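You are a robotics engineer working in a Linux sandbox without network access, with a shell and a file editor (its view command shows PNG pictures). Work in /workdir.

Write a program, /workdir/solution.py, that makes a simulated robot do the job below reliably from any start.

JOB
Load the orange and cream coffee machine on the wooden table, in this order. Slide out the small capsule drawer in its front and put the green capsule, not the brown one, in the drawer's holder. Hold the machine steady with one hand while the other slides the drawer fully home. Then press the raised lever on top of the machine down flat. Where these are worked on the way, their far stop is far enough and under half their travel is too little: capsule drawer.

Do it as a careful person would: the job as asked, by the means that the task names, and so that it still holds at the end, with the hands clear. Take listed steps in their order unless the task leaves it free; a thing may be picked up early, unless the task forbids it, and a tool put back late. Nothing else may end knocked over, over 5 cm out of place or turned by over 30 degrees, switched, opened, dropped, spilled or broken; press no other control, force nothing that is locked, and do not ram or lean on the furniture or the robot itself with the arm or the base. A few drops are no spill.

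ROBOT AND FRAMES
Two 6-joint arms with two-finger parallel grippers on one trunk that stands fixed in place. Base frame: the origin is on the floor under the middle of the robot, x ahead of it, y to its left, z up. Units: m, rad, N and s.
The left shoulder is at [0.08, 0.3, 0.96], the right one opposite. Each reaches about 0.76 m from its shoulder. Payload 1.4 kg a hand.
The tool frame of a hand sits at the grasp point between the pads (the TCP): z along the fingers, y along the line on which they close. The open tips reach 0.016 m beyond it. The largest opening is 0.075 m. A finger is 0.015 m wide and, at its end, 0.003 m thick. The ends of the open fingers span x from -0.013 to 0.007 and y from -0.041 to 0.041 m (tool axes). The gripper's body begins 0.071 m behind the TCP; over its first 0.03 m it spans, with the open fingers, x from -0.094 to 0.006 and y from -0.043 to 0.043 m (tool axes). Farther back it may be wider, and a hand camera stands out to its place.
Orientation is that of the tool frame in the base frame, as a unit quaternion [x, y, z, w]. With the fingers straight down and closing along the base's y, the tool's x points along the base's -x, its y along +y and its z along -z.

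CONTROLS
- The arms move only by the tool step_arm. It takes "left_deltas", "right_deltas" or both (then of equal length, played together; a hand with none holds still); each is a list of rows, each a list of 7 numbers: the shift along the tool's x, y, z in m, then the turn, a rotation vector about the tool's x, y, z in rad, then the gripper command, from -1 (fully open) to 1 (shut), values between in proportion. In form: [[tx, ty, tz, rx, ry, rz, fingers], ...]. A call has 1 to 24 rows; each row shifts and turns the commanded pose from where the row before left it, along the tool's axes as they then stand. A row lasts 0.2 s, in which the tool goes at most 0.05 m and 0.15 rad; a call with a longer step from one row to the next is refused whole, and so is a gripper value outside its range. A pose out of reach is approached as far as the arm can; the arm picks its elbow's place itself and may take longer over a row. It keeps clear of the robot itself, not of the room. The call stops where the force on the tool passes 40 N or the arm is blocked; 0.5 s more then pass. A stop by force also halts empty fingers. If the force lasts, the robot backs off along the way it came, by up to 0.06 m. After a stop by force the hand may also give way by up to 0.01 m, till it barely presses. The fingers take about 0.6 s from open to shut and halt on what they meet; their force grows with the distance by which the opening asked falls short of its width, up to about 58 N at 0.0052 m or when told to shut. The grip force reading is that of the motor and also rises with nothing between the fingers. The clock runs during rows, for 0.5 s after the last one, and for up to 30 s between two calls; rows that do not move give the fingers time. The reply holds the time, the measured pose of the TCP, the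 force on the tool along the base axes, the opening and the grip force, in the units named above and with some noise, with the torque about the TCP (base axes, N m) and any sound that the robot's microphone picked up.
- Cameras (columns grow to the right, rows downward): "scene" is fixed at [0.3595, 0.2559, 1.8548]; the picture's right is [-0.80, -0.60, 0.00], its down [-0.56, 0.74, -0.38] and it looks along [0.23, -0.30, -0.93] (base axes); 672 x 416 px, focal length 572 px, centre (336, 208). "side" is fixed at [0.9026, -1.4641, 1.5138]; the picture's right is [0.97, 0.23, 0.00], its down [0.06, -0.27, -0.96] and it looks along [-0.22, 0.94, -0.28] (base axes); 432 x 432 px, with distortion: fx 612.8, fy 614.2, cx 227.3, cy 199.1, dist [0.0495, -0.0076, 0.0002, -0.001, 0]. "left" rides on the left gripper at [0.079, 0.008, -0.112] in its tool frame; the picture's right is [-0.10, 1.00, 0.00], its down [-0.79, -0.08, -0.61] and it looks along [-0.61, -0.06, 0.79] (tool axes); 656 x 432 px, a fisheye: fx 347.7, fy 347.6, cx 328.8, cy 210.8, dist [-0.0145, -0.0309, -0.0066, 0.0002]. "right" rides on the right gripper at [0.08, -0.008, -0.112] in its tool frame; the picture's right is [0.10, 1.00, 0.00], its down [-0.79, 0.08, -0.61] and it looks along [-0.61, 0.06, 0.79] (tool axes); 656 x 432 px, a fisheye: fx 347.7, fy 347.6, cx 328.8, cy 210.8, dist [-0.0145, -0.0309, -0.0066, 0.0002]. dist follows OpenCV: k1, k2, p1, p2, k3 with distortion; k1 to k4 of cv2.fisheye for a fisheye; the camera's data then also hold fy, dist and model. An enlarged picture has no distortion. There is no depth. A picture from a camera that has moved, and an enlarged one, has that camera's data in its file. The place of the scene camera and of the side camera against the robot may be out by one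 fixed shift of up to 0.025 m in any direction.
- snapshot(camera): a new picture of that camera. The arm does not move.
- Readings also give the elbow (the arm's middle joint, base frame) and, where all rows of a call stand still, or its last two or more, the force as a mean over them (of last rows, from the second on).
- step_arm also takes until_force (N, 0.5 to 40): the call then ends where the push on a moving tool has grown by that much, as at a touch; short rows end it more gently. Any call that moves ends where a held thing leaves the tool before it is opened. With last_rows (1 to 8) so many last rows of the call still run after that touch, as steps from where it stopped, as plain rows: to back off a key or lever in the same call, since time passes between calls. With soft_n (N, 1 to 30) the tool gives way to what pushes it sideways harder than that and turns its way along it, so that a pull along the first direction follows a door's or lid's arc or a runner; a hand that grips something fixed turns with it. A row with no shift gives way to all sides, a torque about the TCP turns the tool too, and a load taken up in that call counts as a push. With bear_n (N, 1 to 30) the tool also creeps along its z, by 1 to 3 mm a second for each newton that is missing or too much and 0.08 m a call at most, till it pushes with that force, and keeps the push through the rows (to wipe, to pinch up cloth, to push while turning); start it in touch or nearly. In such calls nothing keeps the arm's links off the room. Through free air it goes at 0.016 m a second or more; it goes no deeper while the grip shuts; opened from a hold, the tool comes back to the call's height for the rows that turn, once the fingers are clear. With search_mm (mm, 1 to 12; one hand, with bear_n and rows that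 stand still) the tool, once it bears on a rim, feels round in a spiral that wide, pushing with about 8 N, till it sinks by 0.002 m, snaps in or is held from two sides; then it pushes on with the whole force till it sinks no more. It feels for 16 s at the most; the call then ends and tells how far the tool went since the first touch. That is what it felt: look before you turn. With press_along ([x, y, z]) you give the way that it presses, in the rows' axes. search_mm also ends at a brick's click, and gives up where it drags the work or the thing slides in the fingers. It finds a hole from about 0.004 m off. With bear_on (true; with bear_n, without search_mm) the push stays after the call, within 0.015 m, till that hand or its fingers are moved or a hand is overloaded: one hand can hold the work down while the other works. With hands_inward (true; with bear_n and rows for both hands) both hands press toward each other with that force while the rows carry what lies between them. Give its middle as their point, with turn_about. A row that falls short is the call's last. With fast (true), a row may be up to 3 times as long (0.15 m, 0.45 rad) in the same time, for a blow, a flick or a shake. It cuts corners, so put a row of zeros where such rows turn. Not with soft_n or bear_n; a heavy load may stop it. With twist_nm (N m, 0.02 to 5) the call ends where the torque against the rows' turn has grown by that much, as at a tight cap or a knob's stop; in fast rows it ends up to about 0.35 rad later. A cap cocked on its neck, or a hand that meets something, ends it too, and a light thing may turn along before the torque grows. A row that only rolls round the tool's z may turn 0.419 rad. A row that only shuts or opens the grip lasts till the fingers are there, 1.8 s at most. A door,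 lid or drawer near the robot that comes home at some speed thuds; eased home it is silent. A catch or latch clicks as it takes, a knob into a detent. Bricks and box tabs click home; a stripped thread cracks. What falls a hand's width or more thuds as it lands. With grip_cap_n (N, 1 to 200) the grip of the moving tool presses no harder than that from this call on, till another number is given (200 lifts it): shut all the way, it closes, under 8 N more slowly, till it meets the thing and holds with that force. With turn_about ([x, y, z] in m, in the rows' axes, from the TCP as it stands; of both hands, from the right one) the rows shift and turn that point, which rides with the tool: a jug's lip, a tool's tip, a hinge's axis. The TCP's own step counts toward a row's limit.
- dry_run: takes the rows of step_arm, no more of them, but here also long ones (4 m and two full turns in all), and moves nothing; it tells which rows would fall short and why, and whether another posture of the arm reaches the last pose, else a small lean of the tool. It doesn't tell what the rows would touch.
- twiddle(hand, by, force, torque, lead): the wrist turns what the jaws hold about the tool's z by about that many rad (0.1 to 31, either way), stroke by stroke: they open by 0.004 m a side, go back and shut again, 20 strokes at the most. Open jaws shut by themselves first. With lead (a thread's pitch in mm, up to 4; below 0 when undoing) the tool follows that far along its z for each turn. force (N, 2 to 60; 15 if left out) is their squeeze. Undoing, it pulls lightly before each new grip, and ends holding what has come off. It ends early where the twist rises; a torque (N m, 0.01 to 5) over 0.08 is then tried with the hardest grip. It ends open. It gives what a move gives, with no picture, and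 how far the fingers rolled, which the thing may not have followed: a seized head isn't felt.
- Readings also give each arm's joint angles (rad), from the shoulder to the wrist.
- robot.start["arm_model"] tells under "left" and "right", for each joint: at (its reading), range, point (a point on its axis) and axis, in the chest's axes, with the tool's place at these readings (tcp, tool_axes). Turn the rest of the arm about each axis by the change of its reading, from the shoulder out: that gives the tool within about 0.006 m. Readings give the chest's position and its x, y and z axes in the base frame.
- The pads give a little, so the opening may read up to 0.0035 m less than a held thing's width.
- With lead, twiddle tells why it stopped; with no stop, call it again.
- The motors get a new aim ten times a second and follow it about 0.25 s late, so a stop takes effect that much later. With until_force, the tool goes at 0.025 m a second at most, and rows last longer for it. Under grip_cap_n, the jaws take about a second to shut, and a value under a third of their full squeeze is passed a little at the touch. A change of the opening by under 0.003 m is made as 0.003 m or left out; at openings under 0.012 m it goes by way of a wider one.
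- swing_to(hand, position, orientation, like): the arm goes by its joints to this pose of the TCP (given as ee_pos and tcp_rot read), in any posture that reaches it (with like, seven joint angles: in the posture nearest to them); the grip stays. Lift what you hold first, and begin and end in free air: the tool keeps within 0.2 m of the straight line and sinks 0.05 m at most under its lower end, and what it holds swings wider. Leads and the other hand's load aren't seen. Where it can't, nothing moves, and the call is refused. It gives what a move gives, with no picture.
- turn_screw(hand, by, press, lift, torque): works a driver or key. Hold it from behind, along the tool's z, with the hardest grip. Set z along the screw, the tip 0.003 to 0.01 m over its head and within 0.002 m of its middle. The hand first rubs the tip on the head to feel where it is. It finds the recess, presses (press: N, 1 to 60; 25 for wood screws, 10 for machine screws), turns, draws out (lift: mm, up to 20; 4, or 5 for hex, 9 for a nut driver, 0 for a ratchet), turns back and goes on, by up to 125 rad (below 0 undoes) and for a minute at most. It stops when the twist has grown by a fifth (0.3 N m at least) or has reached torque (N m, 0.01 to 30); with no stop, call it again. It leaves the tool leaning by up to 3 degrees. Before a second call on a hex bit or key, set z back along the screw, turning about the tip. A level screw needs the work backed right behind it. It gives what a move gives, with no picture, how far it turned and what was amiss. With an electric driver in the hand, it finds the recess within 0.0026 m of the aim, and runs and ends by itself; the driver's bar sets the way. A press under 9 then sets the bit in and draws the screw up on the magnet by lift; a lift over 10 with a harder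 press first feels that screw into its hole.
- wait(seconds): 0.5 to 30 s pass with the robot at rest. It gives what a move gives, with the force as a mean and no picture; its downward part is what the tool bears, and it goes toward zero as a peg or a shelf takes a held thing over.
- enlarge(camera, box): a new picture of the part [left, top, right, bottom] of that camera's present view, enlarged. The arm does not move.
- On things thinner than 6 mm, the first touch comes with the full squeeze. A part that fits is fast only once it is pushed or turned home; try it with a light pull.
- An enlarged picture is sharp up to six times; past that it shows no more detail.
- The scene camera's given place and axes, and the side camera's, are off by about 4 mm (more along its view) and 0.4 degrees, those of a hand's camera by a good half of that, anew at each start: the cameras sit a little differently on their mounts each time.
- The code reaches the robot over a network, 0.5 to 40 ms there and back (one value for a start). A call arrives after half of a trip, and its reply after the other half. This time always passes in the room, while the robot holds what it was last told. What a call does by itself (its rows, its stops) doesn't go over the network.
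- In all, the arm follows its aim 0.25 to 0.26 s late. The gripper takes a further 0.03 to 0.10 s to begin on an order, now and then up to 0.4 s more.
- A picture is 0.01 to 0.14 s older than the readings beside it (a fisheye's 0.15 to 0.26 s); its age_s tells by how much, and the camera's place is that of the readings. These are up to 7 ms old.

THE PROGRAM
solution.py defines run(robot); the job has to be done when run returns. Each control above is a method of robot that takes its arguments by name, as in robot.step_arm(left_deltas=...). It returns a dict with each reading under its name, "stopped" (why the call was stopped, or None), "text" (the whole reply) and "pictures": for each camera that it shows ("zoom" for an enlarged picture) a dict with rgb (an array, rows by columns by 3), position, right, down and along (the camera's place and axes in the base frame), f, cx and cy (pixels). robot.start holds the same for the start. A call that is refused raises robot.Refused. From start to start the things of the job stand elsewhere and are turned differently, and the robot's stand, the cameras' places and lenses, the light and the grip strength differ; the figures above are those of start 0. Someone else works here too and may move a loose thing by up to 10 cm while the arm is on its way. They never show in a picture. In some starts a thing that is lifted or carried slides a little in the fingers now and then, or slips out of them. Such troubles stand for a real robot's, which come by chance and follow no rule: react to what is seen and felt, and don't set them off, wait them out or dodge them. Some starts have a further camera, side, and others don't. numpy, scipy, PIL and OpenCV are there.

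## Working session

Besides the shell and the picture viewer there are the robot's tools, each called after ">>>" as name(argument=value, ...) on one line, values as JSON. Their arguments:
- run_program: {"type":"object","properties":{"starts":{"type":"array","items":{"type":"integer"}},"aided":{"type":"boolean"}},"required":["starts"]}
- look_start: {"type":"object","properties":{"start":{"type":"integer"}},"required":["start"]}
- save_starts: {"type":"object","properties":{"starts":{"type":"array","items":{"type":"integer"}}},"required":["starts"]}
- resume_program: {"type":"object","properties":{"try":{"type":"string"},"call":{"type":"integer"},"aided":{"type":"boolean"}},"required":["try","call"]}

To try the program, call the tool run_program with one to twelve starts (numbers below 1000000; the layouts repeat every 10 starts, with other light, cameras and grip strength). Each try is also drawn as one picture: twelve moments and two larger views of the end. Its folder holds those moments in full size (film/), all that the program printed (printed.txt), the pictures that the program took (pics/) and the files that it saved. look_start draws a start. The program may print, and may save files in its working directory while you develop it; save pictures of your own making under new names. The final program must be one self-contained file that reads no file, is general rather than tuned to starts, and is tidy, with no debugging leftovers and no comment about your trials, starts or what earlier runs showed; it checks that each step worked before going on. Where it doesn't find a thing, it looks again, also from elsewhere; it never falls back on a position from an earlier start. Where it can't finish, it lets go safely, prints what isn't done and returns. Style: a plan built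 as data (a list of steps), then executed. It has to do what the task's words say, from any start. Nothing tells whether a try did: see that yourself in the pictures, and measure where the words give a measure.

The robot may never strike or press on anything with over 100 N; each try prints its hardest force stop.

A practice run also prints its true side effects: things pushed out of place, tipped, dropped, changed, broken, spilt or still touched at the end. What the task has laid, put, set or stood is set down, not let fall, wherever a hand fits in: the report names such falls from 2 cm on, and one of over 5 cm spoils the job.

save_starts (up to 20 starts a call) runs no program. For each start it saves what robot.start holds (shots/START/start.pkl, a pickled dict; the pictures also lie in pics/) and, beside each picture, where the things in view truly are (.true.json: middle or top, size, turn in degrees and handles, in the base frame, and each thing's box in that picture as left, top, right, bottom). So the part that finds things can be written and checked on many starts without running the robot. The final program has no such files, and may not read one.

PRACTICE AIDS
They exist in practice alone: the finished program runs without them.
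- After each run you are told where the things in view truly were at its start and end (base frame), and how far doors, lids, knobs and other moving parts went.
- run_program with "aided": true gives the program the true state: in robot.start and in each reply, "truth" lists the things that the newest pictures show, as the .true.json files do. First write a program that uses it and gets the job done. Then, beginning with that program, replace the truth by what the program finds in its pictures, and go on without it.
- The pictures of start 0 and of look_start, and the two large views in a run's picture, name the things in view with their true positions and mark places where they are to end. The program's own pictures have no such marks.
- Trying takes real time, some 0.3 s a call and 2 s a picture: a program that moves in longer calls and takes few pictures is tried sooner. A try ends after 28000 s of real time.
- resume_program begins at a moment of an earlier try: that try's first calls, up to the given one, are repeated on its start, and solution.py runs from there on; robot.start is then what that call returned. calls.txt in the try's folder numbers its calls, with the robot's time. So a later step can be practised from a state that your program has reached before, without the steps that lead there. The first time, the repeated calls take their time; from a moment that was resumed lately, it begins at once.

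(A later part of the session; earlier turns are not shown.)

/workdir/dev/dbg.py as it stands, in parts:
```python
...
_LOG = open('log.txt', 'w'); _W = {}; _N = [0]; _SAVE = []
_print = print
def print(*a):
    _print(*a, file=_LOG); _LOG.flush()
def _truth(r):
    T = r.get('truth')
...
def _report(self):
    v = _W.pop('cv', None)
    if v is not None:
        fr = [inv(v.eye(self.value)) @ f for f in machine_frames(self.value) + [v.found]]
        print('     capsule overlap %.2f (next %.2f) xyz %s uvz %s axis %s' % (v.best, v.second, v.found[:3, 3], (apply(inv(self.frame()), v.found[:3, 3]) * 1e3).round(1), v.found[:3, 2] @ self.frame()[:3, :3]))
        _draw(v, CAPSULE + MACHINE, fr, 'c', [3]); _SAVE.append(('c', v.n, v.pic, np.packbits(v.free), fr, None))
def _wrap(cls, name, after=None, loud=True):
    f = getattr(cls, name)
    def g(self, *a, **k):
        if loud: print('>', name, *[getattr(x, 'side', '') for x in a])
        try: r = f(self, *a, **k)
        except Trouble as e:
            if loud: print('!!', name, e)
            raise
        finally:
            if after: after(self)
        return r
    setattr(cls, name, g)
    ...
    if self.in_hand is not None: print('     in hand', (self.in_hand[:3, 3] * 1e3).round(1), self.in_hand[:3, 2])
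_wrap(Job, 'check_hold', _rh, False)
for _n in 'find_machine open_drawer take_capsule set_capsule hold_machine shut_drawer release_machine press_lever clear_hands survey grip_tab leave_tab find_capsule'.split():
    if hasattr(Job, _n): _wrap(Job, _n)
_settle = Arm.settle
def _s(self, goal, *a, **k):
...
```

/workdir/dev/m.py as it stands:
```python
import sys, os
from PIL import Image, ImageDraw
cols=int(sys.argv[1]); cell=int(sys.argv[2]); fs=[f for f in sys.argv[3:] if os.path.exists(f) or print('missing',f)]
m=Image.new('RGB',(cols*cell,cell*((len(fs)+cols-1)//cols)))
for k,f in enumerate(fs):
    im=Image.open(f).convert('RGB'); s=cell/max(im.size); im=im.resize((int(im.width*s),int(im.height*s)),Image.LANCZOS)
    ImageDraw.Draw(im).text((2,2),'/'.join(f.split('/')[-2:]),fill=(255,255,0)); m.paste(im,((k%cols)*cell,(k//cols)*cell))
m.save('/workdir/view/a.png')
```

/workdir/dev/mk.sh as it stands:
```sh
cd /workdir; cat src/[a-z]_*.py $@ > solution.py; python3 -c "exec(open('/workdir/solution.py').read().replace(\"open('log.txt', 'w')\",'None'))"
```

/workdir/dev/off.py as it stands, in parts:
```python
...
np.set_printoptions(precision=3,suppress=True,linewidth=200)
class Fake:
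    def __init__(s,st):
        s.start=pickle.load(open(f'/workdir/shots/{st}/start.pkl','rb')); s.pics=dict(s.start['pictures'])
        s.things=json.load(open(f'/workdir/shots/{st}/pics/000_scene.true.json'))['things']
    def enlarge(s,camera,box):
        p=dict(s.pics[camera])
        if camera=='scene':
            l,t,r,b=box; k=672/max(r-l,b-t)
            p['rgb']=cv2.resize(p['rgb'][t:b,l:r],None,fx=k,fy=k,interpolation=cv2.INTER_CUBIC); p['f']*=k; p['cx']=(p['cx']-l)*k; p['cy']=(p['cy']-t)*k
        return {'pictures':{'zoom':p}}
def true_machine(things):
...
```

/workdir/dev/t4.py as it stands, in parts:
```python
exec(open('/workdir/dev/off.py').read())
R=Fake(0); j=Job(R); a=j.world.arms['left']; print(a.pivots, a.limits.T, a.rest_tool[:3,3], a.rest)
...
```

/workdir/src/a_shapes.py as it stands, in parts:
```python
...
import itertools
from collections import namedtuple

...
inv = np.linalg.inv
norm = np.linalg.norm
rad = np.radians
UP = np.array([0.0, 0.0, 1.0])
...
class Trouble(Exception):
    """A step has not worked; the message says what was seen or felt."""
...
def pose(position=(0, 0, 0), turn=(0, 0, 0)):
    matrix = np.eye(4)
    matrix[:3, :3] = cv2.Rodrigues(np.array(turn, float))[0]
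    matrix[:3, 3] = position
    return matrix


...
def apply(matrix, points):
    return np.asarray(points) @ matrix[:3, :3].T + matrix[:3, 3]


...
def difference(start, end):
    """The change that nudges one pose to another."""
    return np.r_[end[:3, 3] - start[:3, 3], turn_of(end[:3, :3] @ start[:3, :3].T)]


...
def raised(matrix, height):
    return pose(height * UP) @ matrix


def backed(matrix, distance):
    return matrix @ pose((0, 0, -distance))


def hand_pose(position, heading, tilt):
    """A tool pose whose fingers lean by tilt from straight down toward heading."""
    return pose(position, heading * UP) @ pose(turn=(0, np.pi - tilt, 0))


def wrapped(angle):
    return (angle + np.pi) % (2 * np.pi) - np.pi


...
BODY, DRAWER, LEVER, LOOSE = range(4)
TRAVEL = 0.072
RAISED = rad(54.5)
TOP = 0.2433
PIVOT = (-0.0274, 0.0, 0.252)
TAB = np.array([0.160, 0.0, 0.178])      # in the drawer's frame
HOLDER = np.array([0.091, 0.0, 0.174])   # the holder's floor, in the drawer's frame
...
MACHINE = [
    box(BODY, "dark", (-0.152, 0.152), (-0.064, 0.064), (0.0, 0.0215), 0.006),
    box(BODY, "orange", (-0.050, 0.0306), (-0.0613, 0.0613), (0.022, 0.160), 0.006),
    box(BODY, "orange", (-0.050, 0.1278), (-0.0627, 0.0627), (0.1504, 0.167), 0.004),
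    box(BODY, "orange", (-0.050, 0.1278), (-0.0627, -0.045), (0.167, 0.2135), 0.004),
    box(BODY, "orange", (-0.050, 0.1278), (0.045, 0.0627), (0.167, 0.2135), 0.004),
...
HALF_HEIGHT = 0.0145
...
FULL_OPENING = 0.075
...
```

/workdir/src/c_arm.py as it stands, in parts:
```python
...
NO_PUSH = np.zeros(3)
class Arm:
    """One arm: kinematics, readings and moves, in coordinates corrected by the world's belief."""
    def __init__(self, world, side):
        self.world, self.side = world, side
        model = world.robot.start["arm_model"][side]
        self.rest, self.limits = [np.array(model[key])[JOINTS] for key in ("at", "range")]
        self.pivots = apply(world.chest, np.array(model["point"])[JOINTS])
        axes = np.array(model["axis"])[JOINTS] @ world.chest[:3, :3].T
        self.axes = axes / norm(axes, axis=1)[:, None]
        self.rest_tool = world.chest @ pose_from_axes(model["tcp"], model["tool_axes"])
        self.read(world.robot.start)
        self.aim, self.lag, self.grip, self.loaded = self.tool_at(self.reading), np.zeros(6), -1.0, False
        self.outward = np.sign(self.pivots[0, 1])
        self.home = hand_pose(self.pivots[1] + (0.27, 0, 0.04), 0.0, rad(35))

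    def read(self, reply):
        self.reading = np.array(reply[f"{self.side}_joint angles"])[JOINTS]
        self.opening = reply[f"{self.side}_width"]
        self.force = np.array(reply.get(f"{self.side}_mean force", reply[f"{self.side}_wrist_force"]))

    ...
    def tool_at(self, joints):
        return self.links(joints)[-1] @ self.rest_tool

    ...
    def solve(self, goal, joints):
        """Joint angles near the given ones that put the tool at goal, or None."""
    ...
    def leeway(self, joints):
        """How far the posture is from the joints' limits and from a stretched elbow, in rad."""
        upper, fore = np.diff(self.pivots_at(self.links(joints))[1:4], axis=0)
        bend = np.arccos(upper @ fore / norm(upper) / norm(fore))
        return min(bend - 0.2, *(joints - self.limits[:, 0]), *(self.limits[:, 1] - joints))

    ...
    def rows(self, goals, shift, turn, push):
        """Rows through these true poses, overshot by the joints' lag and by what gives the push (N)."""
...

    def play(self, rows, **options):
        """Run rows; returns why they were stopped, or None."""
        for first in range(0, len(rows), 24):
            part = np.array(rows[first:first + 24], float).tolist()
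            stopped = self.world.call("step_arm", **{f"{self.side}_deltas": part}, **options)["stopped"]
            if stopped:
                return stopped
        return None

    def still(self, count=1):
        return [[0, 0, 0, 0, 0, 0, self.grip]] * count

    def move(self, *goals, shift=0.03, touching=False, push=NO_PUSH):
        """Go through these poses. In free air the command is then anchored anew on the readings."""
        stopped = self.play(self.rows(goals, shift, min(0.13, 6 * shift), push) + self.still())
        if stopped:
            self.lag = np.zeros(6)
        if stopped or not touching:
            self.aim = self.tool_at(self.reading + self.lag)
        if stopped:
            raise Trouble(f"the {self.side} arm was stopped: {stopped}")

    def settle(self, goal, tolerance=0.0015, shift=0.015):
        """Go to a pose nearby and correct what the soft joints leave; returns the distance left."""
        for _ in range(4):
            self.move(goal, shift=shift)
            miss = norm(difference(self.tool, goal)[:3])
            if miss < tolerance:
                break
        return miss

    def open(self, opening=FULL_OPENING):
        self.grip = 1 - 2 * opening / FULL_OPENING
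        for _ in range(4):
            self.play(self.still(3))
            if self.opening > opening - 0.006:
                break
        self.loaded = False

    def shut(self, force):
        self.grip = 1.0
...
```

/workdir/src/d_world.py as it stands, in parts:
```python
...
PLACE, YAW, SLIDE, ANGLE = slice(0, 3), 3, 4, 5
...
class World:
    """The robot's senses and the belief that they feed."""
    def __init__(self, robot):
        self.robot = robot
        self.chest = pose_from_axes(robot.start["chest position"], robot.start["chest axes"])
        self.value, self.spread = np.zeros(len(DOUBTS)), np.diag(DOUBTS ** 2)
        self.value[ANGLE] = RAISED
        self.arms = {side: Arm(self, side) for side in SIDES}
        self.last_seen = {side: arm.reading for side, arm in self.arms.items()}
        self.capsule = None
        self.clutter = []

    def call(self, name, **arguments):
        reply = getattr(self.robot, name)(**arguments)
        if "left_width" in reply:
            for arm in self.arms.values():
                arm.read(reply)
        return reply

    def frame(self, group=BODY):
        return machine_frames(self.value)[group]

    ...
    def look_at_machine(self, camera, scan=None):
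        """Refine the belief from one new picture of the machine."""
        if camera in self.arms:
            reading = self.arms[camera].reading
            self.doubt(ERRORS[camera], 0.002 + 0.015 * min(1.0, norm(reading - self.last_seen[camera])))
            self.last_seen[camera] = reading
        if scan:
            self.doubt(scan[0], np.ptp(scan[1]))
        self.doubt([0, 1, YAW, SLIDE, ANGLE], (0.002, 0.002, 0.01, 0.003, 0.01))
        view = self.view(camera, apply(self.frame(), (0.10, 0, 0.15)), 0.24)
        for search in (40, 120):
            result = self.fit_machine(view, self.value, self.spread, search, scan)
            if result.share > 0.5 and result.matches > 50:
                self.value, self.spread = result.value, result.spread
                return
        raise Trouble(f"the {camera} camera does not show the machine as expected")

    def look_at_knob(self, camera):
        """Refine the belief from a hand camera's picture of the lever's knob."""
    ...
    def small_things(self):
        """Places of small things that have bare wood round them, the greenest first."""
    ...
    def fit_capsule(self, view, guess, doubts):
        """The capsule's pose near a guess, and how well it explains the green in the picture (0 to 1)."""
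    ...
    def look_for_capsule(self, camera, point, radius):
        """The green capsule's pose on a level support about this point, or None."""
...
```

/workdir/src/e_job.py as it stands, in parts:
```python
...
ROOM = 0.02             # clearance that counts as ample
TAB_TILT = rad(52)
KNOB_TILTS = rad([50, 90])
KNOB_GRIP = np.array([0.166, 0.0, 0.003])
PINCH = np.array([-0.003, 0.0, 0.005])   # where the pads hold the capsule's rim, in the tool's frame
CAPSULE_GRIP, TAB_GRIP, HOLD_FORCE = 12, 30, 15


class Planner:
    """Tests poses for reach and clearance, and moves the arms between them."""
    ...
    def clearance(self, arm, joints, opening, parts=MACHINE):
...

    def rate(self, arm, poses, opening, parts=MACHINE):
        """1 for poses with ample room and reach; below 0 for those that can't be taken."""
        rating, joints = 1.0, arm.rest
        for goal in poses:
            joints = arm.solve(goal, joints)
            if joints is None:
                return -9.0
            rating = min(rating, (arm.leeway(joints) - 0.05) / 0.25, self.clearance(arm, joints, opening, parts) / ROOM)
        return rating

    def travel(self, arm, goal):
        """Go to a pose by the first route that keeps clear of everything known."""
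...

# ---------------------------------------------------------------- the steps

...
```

```bash
cd /workdir && python3 - <<'E'
p='src/c_arm.py'; s=open(p).read()
a=s.index('    def play(self')
s=s[:a]+'''    def play(self, rows, **options):
        for first in range(0, len(rows), 24):
            part = np.array(rows[first:first + 24], float).tolist()
            stopped = self.world.call("step_arm", **{f"{self.side}_deltas": part}, **options)["stopped"]
            if stopped:
                self.lag, self.aim = np.zeros(6), self.tool_at(self.reading)
                raise Trouble(f"the {self.side} arm {stopped}")

    def still(self, count=1):
        return [[0, 0, 0, 0, 0, 0, self.grip]] * count

    def move(self, *goals, shift=0.03, touching=False, push=NO_PUSH):
        """Go through these poses. In free air the command is then anchored anew on the readings."""
        self.play(self.rows(goals, shift, min(0.13, 6 * shift), push) + self.still())
        if not touching:
            self.aim = self.tool_at(self.reading + self.lag)

    def settle(self, goal, tolerance=0.002, shift=0.015):
        """Go to a pose nearby and correct what the soft joints leave."""
        for _ in range(4):
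            self.move(goal, shift=shift)
            if norm(difference(self.tool, goal)[:3]) < tolerance:
                break

    def relax(self):
        """Take the strain out of the joints, so that the tool no longer pushes."""
        self.lag = np.zeros(6)
        self.move(self.tool, shift=0.015, touching=True)

    def open(self, opening=FULL_OPENING):
        self.grip = 1 - 2 * opening / FULL_OPENING
        for _ in range(4):
            self.play(self.still(3))
            if self.opening > opening - 0.006:
                break

    def shut(self, force):
        self.grip = 1.0
        for _ in range(5):
            before = self.opening
            self.play(self.still(2), grip_cap_n=force)
            if abs(self.opening - before) < 0.001:
                break
'''
s=s.replace("self.aim, self.lag, self.grip, self.loaded = self.tool_at(self.reading), np.zeros(6), -1.0, False","self.aim, self.lag, self.grip = self.tool_at(self.reading), np.zeros(6), -1.0")
open(p,'w').write(s)

p='src/d_world.py'; s=open(p).read()
s=s.replace('''        reply = getattr(self.robot, name)(**arguments)
''','''        try:
            reply = getattr(self.robot, name)(**arguments)
        except self.robot.Refused as refusal:
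            raise Trouble(f"{name} was refused: {refusal}") from refusal
        self.clicks += "heard: click" in reply["text"]
''')
s=s.replace('''        self.clutter = []
''','''        self.clutter = []
        self.clicks = 0
''')
s=s.replace("result.share > 0.5 and result.matches > 50","result.share > 0.42 and result.matches > 45")
open(p,'w').write(s)

p='src/e_job.py'; s=open(p).read()
a=s.index('# ---------------------------------------------------------------- the steps')
s=s[:a]
s=s.replace('''TAB_TILT = rad(52)
KNOB_TILTS = rad([50, 90])
KNOB_GRIP = np.array([0.166, 0.0, 0.003])
PINCH = np.array([-0.003, 0.0, 0.005])   # where the pads hold the capsule's rim, in the tool's frame
CAPSULE_GRIP, TAB_GRIP, HOLD_FORCE = 12, 30, 15
''','')
open('src/e_planner.py','w').write(s.rstrip()+'\n')
E
rm src/e_job.py src/f_plan.py
cat > src/f_job.py <<'E'


# ---------------------------------------------------------------- the steps

PINCH = np.array([-0.003, 0.0, 0.005])      # the middle of the pads, in the tool's frame
KNOB_GRIP = np.array([0.166, 0.0, 0.003])   # in the lever's frame
TAB_TILT = rad(52)
KNOB_TILTS = rad([50, 90])                  # of the hand on the flat and on the raised lever
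CAPSULE_GRIP, TAB_GRIP, FULL_GRIP = 12, 40, 60
HOLD_FORCE = 9.0
SLIDES = (SLIDE, np.linspace(0, TRAVEL, 19))
ANGLES = (ANGLE, np.linspace(0, RAISED, 19))


def require(condition, complaint):
    if not condition:
        raise Trouble(complaint)


class Job:
    """The steps and their checks. The worker moves drawer and lever, the helper steadies the machine."""

    def __init__(self, robot):
        self.world = World(robot)
        self.planner = Planner(self.world)
        self.worker = self.helper = self.carrier = self.in_hand = None
        self.holding = False
        self.unloaded = 0.0

    @property
    def heading(self):
        """The direction from the machine's front to its back."""
        return wrapped(self.world.value[YAW] - np.pi)

    def at(self, group, point, tilt, swing=0.0):
        """A tool pose at a point of the machine, facing its front but for a swing to the side."""
        return hand_pose(apply(self.world.frame(group), point), self.heading + swing, tilt)

    def at_tab(self, out=0.0):
        return self.at(DRAWER, TAB + (out, 0, 0), TAB_TILT)

    def at_knob(self, angle):
        """The tool pose that pinches the ends of the lever's knob when the lever stands at this angle."""
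        knob = apply(pose(PIVOT, (0, -angle, 0)), KNOB_GRIP)
        return self.at(BODY, knob, np.interp(angle, (0, RAISED), KNOB_TILTS)) @ pose(-PINCH)

    def go_home(self, arm):
        if norm(difference(arm.tool, arm.home)[:3]) > 0.04:
            self.planner.travel(arm, arm.home)

    def survey(self, arm, scan=None):
        """Look at the machine from well in front of it, which also calibrates this arm."""
        views = [backed(self.at(DRAWER, TAB + (0, 0, 0.01), rad(50), swing), 0.11)
                 for swing in -arm.outward * rad([0, 15, 30, 45, 60])]
        self.planner.travel(arm, max(views, key=lambda view: self.planner.rate(arm, [view], FULL_OPENING)))
        self.world.look_at_machine(arm.side, scan)

    # The machine

    def find_machine(self):
        self.world.find_machine()
        poses = [self.at_tab(), self.at_tab(TRAVEL), self.at_knob(RAISED), self.at_knob(0)]
        reach = {arm: self.planner.reach(arm, poses) for arm in self.world.arms.values()}
        self.helper, self.worker = sorted(reach, key=reach.get)

    def check_reach(self):
        require(self.planner.reach(self.worker, [self.at_tab()]) > 0, "the drawer is out of reach")

    def hold_machine(self):
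        """Press the helper's shut fingertips on the machine's top, between the lever and the side."""
        arm, world = self.helper, self.world
        if self.worker.grip < 0:
            self.go_home(self.worker)
            self.survey(arm)
        arm.shut(TAB_GRIP)
        parts = [part for part in MACHINE if part.group != BODY or part.high[2] > TOP]

        def spot(x, tilt, swing):
            return backed(self.at(BODY, (x, -0.043 * arm.outward, TOP + 0.004), tilt, swing), 0.016)

        def merit(choice):
            return self.planner.rate(arm, [spot(*choice), raised(spot(*choice), 0.04)], 0.0, parts) - 0.1 * choice[1]

        choice = max(itertools.product((0.02, 0.04), rad([45, 55, 65]), -arm.outward * rad([40, 55, 70, 85])), key=merit)
        self.planner.travel(arm, raised(spot(*choice), 0.04))
        world.look_at_machine(arm.side)
        arm.settle(raised(spot(*choice), 0.008), tolerance=0.003)
        self.holding, self.unloaded = True, arm.force[2]
        arm.move(raised(spot(*choice), -0.005), shift=0.006, touching=True)
        arm.move(raised(spot(*choice), -0.005), shift=0.012, touching=True, push=-HOLD_FORCE * UP)

    def check_held(self):
        arm = self.helper
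        height = apply(inv(self.world.frame()) @ arm.tool, (0, 0, 0.016))[2] - TOP
        require(abs(height) < 0.015 and arm.force[2] - self.unloaded > 2, "the hand does not bear on the machine")

    def release_machine(self):
        if self.holding:
            self.holding = False
            self.helper.relax()
            self.helper.move(raised(self.helper.tool, 0.05))
            self.go_home(self.helper)
            self.helper.open()

    # The drawer

    def grip_tab(self):
        arm = self.worker
        self.planner.travel(arm, backed(self.at_tab(), 0.045))
        self.world.look_at_machine(arm.side)
        arm.settle(self.at_tab())
        arm.shut(TAB_GRIP)
        require(0.038 < arm.opening < 0.05, f"the fingers have not got the drawer's tab (opening {arm.opening:.3f} m)")

    def slide(self, to):
        """Move the gripped tab until the drawer stands out by this much or, going home, clicks."""
        arm, world = self.worker, self.world
        out, begin, start, clicks = world.frame()[:3, 0], world.value[SLIDE], arm.tool, world.clicks
        way = np.sign(to - begin)
        for lead in np.arange(0, 0.045, 0.004):
            arm.move(pose((to - begin + way * lead) * out) @ start, shift=0.006, touching=True)
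            reached = begin + difference(start, arm.tool)[:3] @ out
            if way * (to - reached) < 0.002 or (to < 0 and world.clicks > clicks):
                break
        arm.relax()
        world.value[SLIDE] = np.clip(reached, 0, TRAVEL)

    def leave_tab(self):
        self.worker.open()
        self.worker.move(backed(self.worker.tool, 0.05))

    def open_drawer(self):
        world = self.world
        self.survey(self.worker, SLIDES)
        if world.value[SLIDE] < TRAVEL - 0.008:
            self.grip_tab()
            self.slide(TRAVEL - 0.002)
            self.leave_tab()

    def check_drawer_out(self):
        self.survey(self.worker, SLIDES)
        require(self.world.value[SLIDE] > TRAVEL - 0.009, f"the drawer is out by only {self.world.value[SLIDE]:.3f} m")

    def shut_drawer(self):
        self.survey(self.worker, SLIDES)
        self.grip_tab()
        if self.world.value[SLIDE] > 0.02:
            self.slide(0.012)
        self.check_held()
        self.slide(-0.005)
        self.leave_tab()

    def check_drawer_home(self):
        self.survey(self.worker, SLIDES)
        require(self.world.value[SLIDE] < 0.003, f"the drawer still stands out by {self.world.value[SLIDE]:.3f} m")

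    # The capsule

    def find_capsule(self):
        world = self.world
        things = world.small_things()
        for place in things[:4]:
            world.capsule = world.look_for_capsule("scene", place - HALF_HEIGHT * UP, 0.05)
            if world.capsule is not None:
                world.clutter = [p for p in world.clutter + things if norm((p - world.capsule[:3, 3])[:2]) > 0.03]
                return
        raise Trouble("the green capsule is not to be seen")

    def grasp_at(self, heading, tilt):
        rim = apply(self.world.capsule, (0, 0, HALF_HEIGHT - 0.002))
        return hand_pose(rim, heading, tilt) @ pose(-PINCH)

    def seat(self, arm, in_hand):
        """The best rated tool pose that stands the held capsule in the holder."""
        centre = apply(self.world.frame(DRAWER), HOLDER + HALF_HEIGHT * UP)
        parts = [part for part in MACHINE if part.group != DRAWER]
        level = inv(in_hand)
        facing = np.arctan2(level[1, 2], level[0, 2])

        def tool(swing):
            return pose(centre, (self.heading + swing - facing) * UP) @ level

        ratings = [(self.planner.rate(arm, [raised(tool(s), h) for h in (0, 0.05)], 0.055, parts) - 0.1 * abs(s), s)
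                   for s in rad(np.arange(-70, 71, 10))]
        rating, swing = max(ratings)
        return rating, swing, tool

    def choose_grasp(self, arms):
        choices = []
        for arm, tilt in itertools.product(arms, rad([45, 35])):
            natural = np.arctan2(*(self.world.capsule[:3, 3] - arm.pivots[0])[1::-1])
            for heading in natural + rad(np.arange(-75, 76, 15)):
                grasp = self.grasp_at(heading, tilt)
                rating = self.planner.rate(arm, [grasp, backed(grasp, 0.07)], FULL_OPENING)
                choices.append((rating - 0.2 * abs(heading - natural) - 0.3 * abs(natural) - abs(tilt - rad(45)), rating, arm, heading, tilt))
        return max(choices, key=lambda choice: (choice[1] > 0.3, choice[0]))[1:]

    def take_capsule(self):
        world = self.world
        for arm in world.arms.values():
            self.go_home(arm)
        self.find_capsule()
        rating, arm, heading, tilt = self.choose_grasp(world.arms.values())
        require(rating > 0.3, "there is no room to take the capsule")
        if arm is self.helper:
            self.survey(arm)
        for distance in (0.07, 0.07, 0.03):
            self.planner.travel(arm, backed(self.grasp_at(heading, tilt), distance))
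            found = world.look_for_capsule(arm.side, world.capsule[:3, 3], 0.07)
            require(found is not None and norm(found[:3, 3] - world.capsule[:3, 3]) < 0.03, "the capsule is no longer where it was")
            world.capsule = found
        arm.settle(self.grasp_at(heading, tilt), shift=0.01)
        arm.shut(CAPSULE_GRIP)
        self.carrier, self.in_hand = arm, inv(arm.tool) @ world.capsule
        arm.move(raised(backed(arm.tool, 0.02), 0.04), shift=0.012)

    def check_in_hand(self):
        arm, world = self.carrier, self.world
        require(0.026 < arm.opening < 0.043, f"the capsule is not in the fingers (opening {arm.opening:.3f} m)")
        guess = arm.tool @ self.in_hand
        view = world.view(arm.side, guess[:3, 3], 0.045, fingers=False)
        found, overlap = world.fit_capsule(view, guess, [0.005] * 3 + [0.15] * 3)
        require(overlap > 0.5, "the capsule is not seen in the fingers")
        self.in_hand = inv(arm.tool) @ found

    def set_capsule(self):
        arm, world = self.carrier, self.world
        rating, swing, tool = self.seat(arm, self.in_hand)
        self.planner.travel(arm, raised(tool(swing), 0.06))
        for height in (0.024, 0.019):
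            self.check_in_hand()
            world.look_at_machine(arm.side)
            rating, swing, tool = self.seat(arm, self.in_hand)
            arm.settle(raised(tool(swing), height), shift=0.008)
        arm.move(raised(tool(swing), 0.009), shift=0.005)
        arm.move(raised(tool(swing), 0.003), shift=0.005)
        arm.open(0.056)
        self.carrier = None
        arm.move(raised(arm.tool, 0.04), shift=0.012)
        arm.open()
        self.go_home(arm.other)
        self.survey(arm)
        self.placer = arm

    def check_seated(self):
        world = self.world
        seat = world.frame(DRAWER) @ pose(HOLDER + HALF_HEIGHT * UP)
        view = world.view(self.placer.side, seat[:3, 3], 0.05)
        found, overlap = world.fit_capsule(view, seat, (0.003, 0.003, 0.006, 0.2, 0.2, 0.001))
        require(overlap > 0.45 and abs(found[2, 3] - seat[2, 3]) < 0.005 and found[2, 2] > np.cos(rad(15)),
                "the capsule does not stand in the holder")

    # The lever

    def held_angle(self):
        x, _, z = apply(inv(self.world.frame()) @ self.worker.tool, PINCH) - PIVOT
        return np.arctan2(z, x) - np.arctan2(KNOB_GRIP[2], KNOB_GRIP[0])

    def press_lever(self):
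        """Pinch the knob and follow its arc, pushing harder wherever the lever holds back."""
        world, arm = self.world, self.worker
        world.look_at_machine("scene", ANGLES)
        for distance in (0.07, 0.035):
            self.planner.travel(arm, backed(self.at_knob(world.value[ANGLE]), distance))
            world.look_at_knob(arm.side)
        arm.settle(self.at_knob(world.value[ANGLE]))
        arm.shut(FULL_GRIP)
        require(0.038 < arm.opening < 0.05, f"the fingers have not got the lever's knob (opening {arm.opening:.3f} m)")
        force, angle, clicks = 4.0, self.held_angle(), world.clicks
        while force < 13 and arm.opening > 0.035 and not (world.clicks > clicks and angle < rad(6)):
            way = world.frame()[:3, :3] @ (np.sin(angle / 2), 0, -np.cos(angle / 2))
            arm.move(self.at_knob(max(angle - rad(5), 0.0)), shift=0.01, touching=True, push=force * way)
            before, angle = angle, self.held_angle()
            print("force", force, "angle %.1f" % np.degrees(angle))
            force += 2.0 * (before - angle < rad(2.5))
        world.value[ANGLE] = max(angle, 0.0)
        arm.relax()
        arm.open()
        arm.move(backed(arm.tool, 0.05))

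    def check_lever_flat(self):
        self.survey(self.worker, ANGLES)
        require(self.world.value[ANGLE] < rad(4), f"the lever stands at {np.degrees(self.world.value[ANGLE]):.0f} degrees")

    # Letting go

    def clear_hands(self):
        for arm in self.world.arms.values():
            self.go_home(arm)

    def check_clear(self):
        for arm in self.world.arms.values():
            require(self.planner.clearance(arm, arm.joints, arm.opening) > ROOM, f"the {arm.side} hand is not clear")

    def let_go(self):
        self.release_machine()
        self.carrier = None
        for arm in self.world.arms.values():
            if arm.grip > -1:
                arm.relax()
                arm.open()
            if norm(difference(arm.tool, arm.home)[:3]) > 0.04:
                arm.move(backed(arm.tool, 0.04))
                self.go_home(arm)
E
cat > src/g_plan.py <<'E'


# ---------------------------------------------------------------- the plan

# After trouble the hands let go, and the job goes on from so many steps back.
Step = namedtuple("Step", "name act check back tries")
PLAN = [
    Step("find the coffee machine", Job.find_machine, Job.check_reach, 0, 3),
    Step("slide the drawer out", Job.open_drawer, Job.check_drawer_out, 1, 4),
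    Step("pick up the green capsule", Job.take_capsule, Job.check_in_hand, 0, 4),
    Step("put the capsule in the holder", Job.set_capsule, Job.check_seated, 2, 2),
    Step("hold the machine steady", Job.hold_machine, Job.check_held, 0, 2),
    Step("slide the drawer home", Job.shut_drawer, Job.check_drawer_home, 1, 2),
    Step("let go of the machine", Job.release_machine, Job.check_clear, 0, 3),
    Step("press the lever flat", Job.press_lever, Job.check_lever_flat, 0, 2),
    Step("take the hands clear", Job.clear_hands, Job.check_clear, 0, 3),
]


def run(robot):
    job = Job(robot)
    failures = Counter()
    index = 0
    while index < len(PLAN):
        step = PLAN[index]
        try:
            step.act(job)
            step.check(job)
            index += 1
        except Trouble as trouble:
            print(f"Could not {step.name}: {trouble}.")
            failures[step] += 1
            job.let_go()
            if failures[step] == step.tries:
                print("Not done:", "; ".join(left.name for left in PLAN[index:]))
                return
            index -= step.back
    print("Done: the capsule is in, the drawer is home and the lever is flat.")
E
python3 - <<'E'
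p='/workdir/src/a_shapes.py'; s=open(p).read()
s=s.replace("from collections import namedtuple","from collections import Counter, namedtuple"); open(p,'w').write(s)
p='/workdir/src/e_planner.py'; s=open(p).read()
s=s.replace('''    def rate(self, arm, poses''','''    def reach(self, arm, poses):
        """The least leeway of the arm's joints at these poses."""
        postures = [arm.solve(goal, arm.rest) for goal in poses]
        return min(-9.0 if joints is None else arm.leeway(joints) for joints in postures)

    def rate(self, arm, poses''')
open(p,'w').write(s)
p='/workdir/dev/dbg.py'; s=open(p).read()
s=s.replace("_wrap(Job, 'check_hold', _rh, False)","_wrap(Job, 'check_in_hand', _rh, False)\n_wrap(Job, 'check_seated', lambda j: _report(j.world), False)")
s=s.replace("for _n in 'find_machine open_drawer take_capsule set_capsule hold_machine shut_drawer release_machine press_lever clear_hands survey grip_tab leave_tab find_capsule'.split():","for _n in [st.act.__name__ for st in PLAN] + 'survey grip_tab slide leave_tab find_capsule let_go'.split():")
s=s.replace("_settle = Arm.settle","""_names = {getattr(f, '__name__', ''): n for n, f in _orig.items()}
PLAN = [st._replace(act=getattr(Job, st.act.__name__), check=getattr(Job, st.check.__name__)) for st in PLAN]
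_settle = Arm.settle""")
s=s.replace("def _wrap(cls","_orig = dict(vars(Job))\ndef _wrap(cls")
s=s.replace("    _print(*a, file=_LOG); _LOG.flush()","    _print(*a, file=_LOG); _LOG.flush()\n    if a and str(a[0]).startswith(('Could', 'Not done', 'Done')): _print('#%d' % _N[0], *a)")
open(p,'w').write(s)
p='/workdir/dev/off.py'; s=open(p).read()
s=s.replace("return {'pictures':{'zoom':p}}","return {'pictures':{'zoom':p},'text':''}").replace("class Fake:\n","class Fake:\n    Refused=KeyError\n")
open(p,'w').write(s)
E
sh dev/mk.sh dev/dbg.py
```

```text
(no output)
```

>>> run_program(starts=[0,3,14], aided=true)

```text
start 0: the program ran to its end; ended at 82 s after 52 calls; force stops 0; side effects: none; picture: runs/013_start0/film.png
truly, at the start (base frame, m): capsule drawer middle [0.576, 0.042, 0.924], slid to 0.0 (shut 0.0, open 0.072); coffee capsule middle [0.506, -0.181, 0.764], turned -28.0 degrees; capsule holder top [0.599, 0.037, 0.924], turned -103.0 degrees; capsule coffee machine middle [0.687, 0.017, 0.871], turned -103.0 degrees; piercing lever middle [0.66, 0.023, 1.079], turned to 54.3 degrees (shut 0.0, open 55.0); crumb of crust middle [0.428, 0.244, 0.753], turned -46.0 degrees; crumb of crust middle [0.405, 0.228, 0.751], turned 22.0 degrees; crumb of crust middle [0.45, 0.224, 0.752], turned -113.0 degrees; crumb of crust middle [0.475, 0.24, 0.752], turned 180.0 degrees; coffee capsule middle [0.5, -0.24, 0.764], turned -180.0 degrees; napkin middle [0.477, 0.387, 0.751], its own corners [[0.62, 0.525, 0.751], [0.36, 0.532, 0.753], [0.345, 0.266, 0.751], [0.605, 0.259, 0.752]], 100% lying open; short coffee button middle [0.606, 0.075, 0.995], slid to -0.0 (shut 0.0, open 0.002); mandarin middle [0.708, 0.27, 0.779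], turned 180.0 degrees; fruit bowl middle [0.75, 0.27, 0.779], turned -180.0 degrees; long coffee button middle [0.588, -0.001, 0.995], slid to -0.0 (shut 0.0, open 0.002); mandarin middle [0.763, 0.242, 0.778], turned 180.0 degrees
truly, at the end (base frame, m): capsule drawer middle [0.511, 0.057, 0.924], slid to 0.0659 (shut 0.0, open 0.072); coffee capsule middle [0.506, -0.181, 0.764], turned -28.0 degrees; capsule holder top [0.535, 0.051, 0.924], turned -103.0 degrees; capsule coffee machine middle [0.687, 0.017, 0.871], turned -103.0 degrees; piercing lever middle [0.66, 0.023, 1.079], turned to 54.4 degrees (shut 0.0, open 55.0); crumb of crust middle [0.428, 0.244, 0.753], turned -46.0 degrees; crumb of crust middle [0.405, 0.228, 0.751], turned 22.0 degrees; crumb of crust middle [0.45, 0.224, 0.752], turned -113.0 degrees; crumb of crust middle [0.475, 0.24, 0.752], turned 180.0 degrees; napkin middle [0.477, 0.387, 0.751], its own corners [[0.62, 0.525, 0.751], [0.36, 0.532, 0.753], [0.345, 0.266, 0.751], [0.605, 0.259, 0.752]], 100% lying open; coffee capsule middle [0.5, -0.24, 0.764], turned -180.0 degrees; short coffee button middle [0.606, 0.075, 0.995], slid to -0.0 (shut 0.0, open 0.002); long coffee button middle [0.588, -0.001, 0.995], slid to -0.0 (shut 0.0, open 0.002); mandarin middle [0.708, 0.27, 0.779], turned 180.0 degrees; fruit bowl middle [0.75, 0.27, 0.779], turned -180.0 degrees
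truly, parts that move: capsule drawer slides from 0 (shut) to 72 (open) mm: 0 at the start, 0 to 65.9 on the way, 65.9 at the end; piercing lever turns from 0 (shut) to 55 (open) degrees: 54.3 at the start, 54.3 to 54.4 on the way, 54.4 at the end; short coffee button slides from 0 (shut) to 2 (open) mm: -0 at the start, -0 to -0 on the way, -0 at the end; long coffee button slides from 0 (shut) to 2 (open) mm: -0 at the start, -0 to -0 on the way, -0 at the end
#26 Could not pick up the green capsule: the capsule is no longer where it was.
#34 Could not pick up the green capsule: the capsule is no longer where it was.
#42 Could not pick up the green capsule: the capsule is no longer where it was.
#50 Could not pick up the green capsule: the capsule is no longer where it was.
#52 Not done: pick up the green capsule; put the capsule in the holder; hold the machine steady; slide the drawer home; let go of the machine; press the lever flat; take the hands clear

start 3: the program ran to its end; ended at 136 s after 96 calls; force stops 0; side effects: none; picture: runs/013_start3/film.png
truly, at the start (base frame, m): capsule drawer middle [0.59, -0.011, 0.924], slid to 0.0001 (shut 0.0, open 0.072); coffee capsule middle [0.447, 0.048, 0.764], turned -90.0 degrees; capsule holder top [0.613, -0.013, 0.924], turned -95.0 degrees; capsule coffee machine middle [0.704, -0.021, 0.871], turned -95.0 degrees; piercing lever middle [0.676, -0.019, 1.079], turned to 54.3 degrees (shut 0.0, open 55.0); coffee capsule middle [0.396, -0.028, 0.764], turned 135.0 degrees; long coffee button middle [0.608, -0.052, 0.995], slid to -0.0 (shut 0.0, open 0.002); tea towel middle [0.572, -0.573, 1.037], its own corners [[0.661, -0.478, 0.911], [0.473, -0.657, 0.913], [0.491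, -0.667, 0.918], [0.67, -0.483, 0.921]], 6% lying open; short coffee button middle [0.615, 0.026, 0.995], slid to -0.0 (shut 0.0, open 0.002); capsule coffee machine plug middle [0.807, -0.31, 0.771], turned 134.0 degrees
truly, at the end (base frame, m): capsule drawer middle [0.521, -0.005, 0.924], slid to 0.0691 (shut 0.0, open 0.072); coffee capsule middle [0.544, -0.004, 0.939], turned -70.0 degrees; capsule holder top [0.545, -0.007, 0.924], turned -95.0 degrees; capsule coffee machine middle [0.704, -0.021, 0.871], turned -95.0 degrees; piercing lever middle [0.676, -0.019, 1.079], turned to 54.4 degrees (shut 0.0, open 55.0); long coffee button middle [0.608, -0.052, 0.995], slid to -0.0 (shut 0.0, open 0.002); coffee capsule middle [0.396, -0.028, 0.764], turned 135.0 degrees; tea towel middle [0.572, -0.573, 1.037], its own corners [[0.661, -0.478, 0.911], [0.473, -0.657, 0.913], [0.491, -0.667, 0.918], [0.67, -0.483, 0.921]], 6% lying open; short coffee button middle [0.615, 0.026, 0.995], slid to -0.0 (shut 0.0, open 0.002)
truly, parts that move: capsule drawer slides from 0 (shut) to 72 (open) mm: 0.1 at the start, 0.1 to 69.1 on the way, 69.1 at the end; piercing lever turns from 0 (shut) to 55 (open) degrees: 54.3 at the start, 54.3 to 54.4 on the way, 54.4 at the end; long coffee button slides from 0 (shut) to 2 (open) mm: -0 at the start, -0 to -0 on the way, -0 at the end; short coffee button slides from 0 (shut) to 2 (open) mm: -0 at the start, -0 to -0 on the way, -0 at the end; radio tuning knob turns from 0 (shut) to 270 (open) degrees: 0 at the start, 0 to 0 on the way, 0 at the end
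#28 Could not pick up the green capsule: the capsule is no longer where it was.
#76 Could not hold the machine steady: the left arm stopped in row 11 (left hand): the arm was blocked (hand on something outside); the commanded pose is now the measured one.
#92 Could not hold the machine steady: the left arm stopped in row 10 (left hand): the arm was blocked (hand on something outside); the commanded pose is now the measured one.
#96 Not done: hold the machine steady; slide the drawer home; let go of the machine; press the lever flat; take the hands clear

start 14: the program ran to its end; ended at 65 s after 52 calls; force stops 0; side effects: none; picture: runs/013_start14/film.png
truly, at the start (base frame, m): capsule drawer middle [0.521, -0.111, 0.924], slid to 0.0001 (shut 0.0, open 0.072); coffee capsule middle [0.397, -0.132, 0.764], turned -99.0 degrees; capsule holder top [0.539, -0.097, 0.924], turned -52.0 degrees; capsule coffee machine middle [0.611, -0.041, 0.871], turned -52.0 degrees; piercing lever middle [0.589, -0.058, 1.079], turned to 54.3 degrees (shut 0.0, open 55.0); coffee capsule middle [0.4, -0.24, 0.764], turned -180.0 degrees; crumb of crust middle [0.375, 0.24, 0.752], turned 180.0 degrees; crumb of crust middle [0.328, 0.244, 0.753], turned -46.0 degrees; crumb of crust middle [0.35, 0.224, 0.752], turned -113.0 degrees; napkin middle [0.377, 0.387, 0.751], its own corners [[0.52, 0.525, 0.751], [0.26, 0.532, 0.753], [0.245, 0.266, 0.751], [0.505, 0.259, 0.752]], 100% lying open; crumb of crust middle [0.305, 0.228, 0.751], turned 22.0 degrees; mandarin middle [0.608, 0.27, 0.779], turned 180.0 degrees; long coffee button middle [0.562, -0.128, 0.995], slid to -0.0 (shut 0.0, open 0.002); fruit bowl middle [0.65, 0.27, 0.779],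 turned -180.0 degrees; short coffee button middle [0.514, -0.067, 0.995], slid to -0.0 (shut 0.0, open 0.002); mandarin middle [0.663, 0.242, 0.778], turned 180.0 degrees
truly, at the end (base frame, m): capsule drawer middle [0.47, -0.15, 0.924], slid to 0.0638 (shut 0.0, open 0.072); coffee capsule middle [0.335, -0.066, 0.764], turned -174.0 degrees; capsule holder top [0.489, -0.135, 0.924], turned -52.0 degrees; capsule coffee machine middle [0.61, -0.04, 0.871], turned -52.0 degrees; piercing lever middle [0.589, -0.057, 1.079], turned to 54.4 degrees (shut 0.0, open 55.0); coffee capsule middle [0.4, -0.24, 0.764], turned -180.0 degrees; crumb of crust middle [0.328, 0.244, 0.753], turned -46.0 degrees; long coffee button middle [0.561, -0.128, 0.995], slid to -0.0 (shut 0.0, open 0.002); crumb of crust middle [0.375, 0.24, 0.752], turned 180.0 degrees; crumb of crust middle [0.35, 0.224, 0.752], turned -113.0 degrees; crumb of crust middle [0.305, 0.228, 0.751], turned 22.0 degrees; napkin middle [0.377, 0.387, 0.751], its own corners [[0.52, 0.525, 0.751], [0.26, 0.532, 0.753], [0.245, 0.266, 0.751], [0.505, 0.259, 0.752]], 100% lying open; short coffee button middle [0.513, -0.067, 0.995], slid to -0.0 (shut 0.0, open 0.002); mandarin middle [0.608, 0.27, 0.779], turned 180.0 degrees; fruit bowl middle [0.65, 0.27, 0.779], turned -180.0 degrees; mandarin middle [0.663, 0.242, 0.778], turned 180.0 degrees
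truly, parts that move: capsule drawer slides from 0 (shut) to 72 (open) mm: 0.1 at the start, 0.1 to 69 on the way, 63.8 at the end; piercing lever turns from 0 (shut) to 55 (open) degrees: 54.3 at the start, 54.3 to 54.4 on the way, 54.4 at the end; long coffee button slides from 0 (shut) to 2 (open) mm: -0 at the start, -0 to -0 on the way, -0 at the end; short coffee button slides from 0 (shut) to 2 (open) mm: -0 at the start, -0 to -0 on the way, -0 at the end
#35 Could not put the capsule in the holder: the left arm does not reach where it has to go.
#46 Could not pick up the green capsule: there is no room to take the capsule.
#48 Could not pick up the green capsule: there is no room to take the capsule.
#50 Could not pick up the green capsule: there is no room to take the capsule.
#52 Could not pick up the green capsule: there is no room to take the capsule.
#52 Not done: pick up the green capsule; put the capsule in the holder; hold the machine steady; slide the drawer home; let go of the machine; press the lever flat; take the hands clear
```

```bash
cd /workdir && sed -n '/> take_capsule/,/> let_go/p' runs/013_start0/log.txt | head -24 | cut -c1-190; echo; grep -n -B22 -A1 'no longer' runs/013_start3/log.txt | head -30 | cut -c1-190; python3 dev/m.py 4 330 runs/013_start0/p019.jpg runs/013_start0/v020_c.jpg runs/013_start0/p02[3-6].jpg runs/013_start0/v02[3-6]_c.jpg runs/013_start3/v02[0-8]_c.jpg runs/013_start3/p028.jpg
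```

```text
> take_capsule
  #19 t24.9 l n9  uvz [ 379.  -207.4  249.4] F(uvz) [ 2.3  2.7 -1.6] w 0.0746  
  #20 t26.7 r n6  uvz [242.  376.4 249.6] F(uvz) [-1.6 -1.8  2.5] w 0.0749  
> find_capsule
  #21 pic scene
  #22 pic scene
     capsule overlap 0.66 (next 0.32) xyz [ 0.489 -0.185  0.765] uvz [132.8 233.9  14.3] axis [-0.  0.  1.]
> survey right
  #23 t31.5 r n14  uvz [310.7  22.4 253.9] F(uvz) [ 2.   9.9 -3.9] w 0.0749  
  #24 pic right
     machine fit n 119 share 0.74 s 0.0661 lev 54.5 corr [19.9  0.4  3.4]
  #25 t35.2 r n14  uvz [141.6 295.9  71.6] F(uvz) [5.1 0.8 0. ] w 0.0749  
  #26 pic right
     capsule overlap 0.34 (next 0.28) xyz [ 0.492 -0.163  0.762] uvz [139.7 218.9   8.1] axis [-0.014 -0.002  1.   ]
!! take_capsule the capsule is no longer where it was
Could not pick up the green capsule: the capsule is no longer where it was.
> let_go
> take_capsule
> find_capsule
  #29 pic scene
  #30 pic scene
     capsule overlap 0.67 (next 0.32) xyz [ 0.494 -0.179  0.768] uvz [134.4 234.3  14.1] axis [-0.001  0.001  1.   ]
> survey right
  #31 t45.2 r n14  uvz [306.9  19.4 263.7] F(uvz) [ 1.8  6.6 -1.9] w 0.0749  

28-  #16 t21.0 r n3  uvz [272.6  -1.9 203. ] F(uvz) [-2.9 -4.1  0.8] w 0.0746  
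29-> survey right 
30-  #17 t22.4 r n4  uvz [311.3   2.2 257.7] F(uvz) [-1.4  1.8 -2.6] w 0.0746  
31-  #18 pic right s=0.0691 lev=54.4
32-     machine fit n 139 share 0.71 s 0.0700 lev 54.4 corr [-1.7  0.9 -0.3]
33-> take_capsule
34-  #19 t24.8 l n6  uvz [ 383.2 -292.9  240.1] F(uvz) [-0.8 -0.7  2. ] w 0.0749  
35-  #20 t27.8 r n12  uvz [329.7 300.3 243.5] F(uvz) [ 0.9 -1.3 -0.7] w 0.0746  
36-> find_capsule
37-  #21 pic scene
38-  #22 pic scene
39-     capsule overlap 0.80 (next 0.35) xyz [0.45  0.042 0.776] uvz [262.7 -46.2  14.8] axis [ 0.002 -0.004  1.   ]
40-> survey left
41-  #23 t32.4 l n12  uvz [314.1  -0.1 252.2] F(uvz) [-0.1 -1.4  0.9] w 0.0749  
42-  #24 pic left
43-     machine fit n 153 share 0.79 s 0.0695 lev 54.4 corr [-2.1 -3.5 -0.4]
44-  #25 t34.9 l n8  uvz [314.3 -71.4  87.1] F(uvz) [1.7 0.7 1.3] w 0.0749  
45-  #26 pic left C=[0.483,0.088,0.765]/0
46-     capsule overlap 0.70 (next 0.37) xyz [0.461 0.049 0.766] uvz [250.3 -50.   10.4] axis [ 0.015 -0.011  1.   ]
47-  #27 t37.0 l n2  uvz [296.9 -76.7  73.1] F(uvz) [1.8 0.3 0.4] w 0.0749  
48-  #28 pic left C=[0.506,0.114,0.765]/0
49-     capsule overlap 0.69 (next 0.59) xyz [0.517 0.111 0.768] uvz [ 199.3 -116.2   11.8] axis [ 0.015 -0.004  1.   ]
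50:!! take_capsule the capsule is no longer where it was
51:Could not pick up the green capsule: the capsule is no longer where it was.
52-> let_go
missing runs/013_start0/p019.jpg
missing runs/013_start0/v020_c.jpg
```

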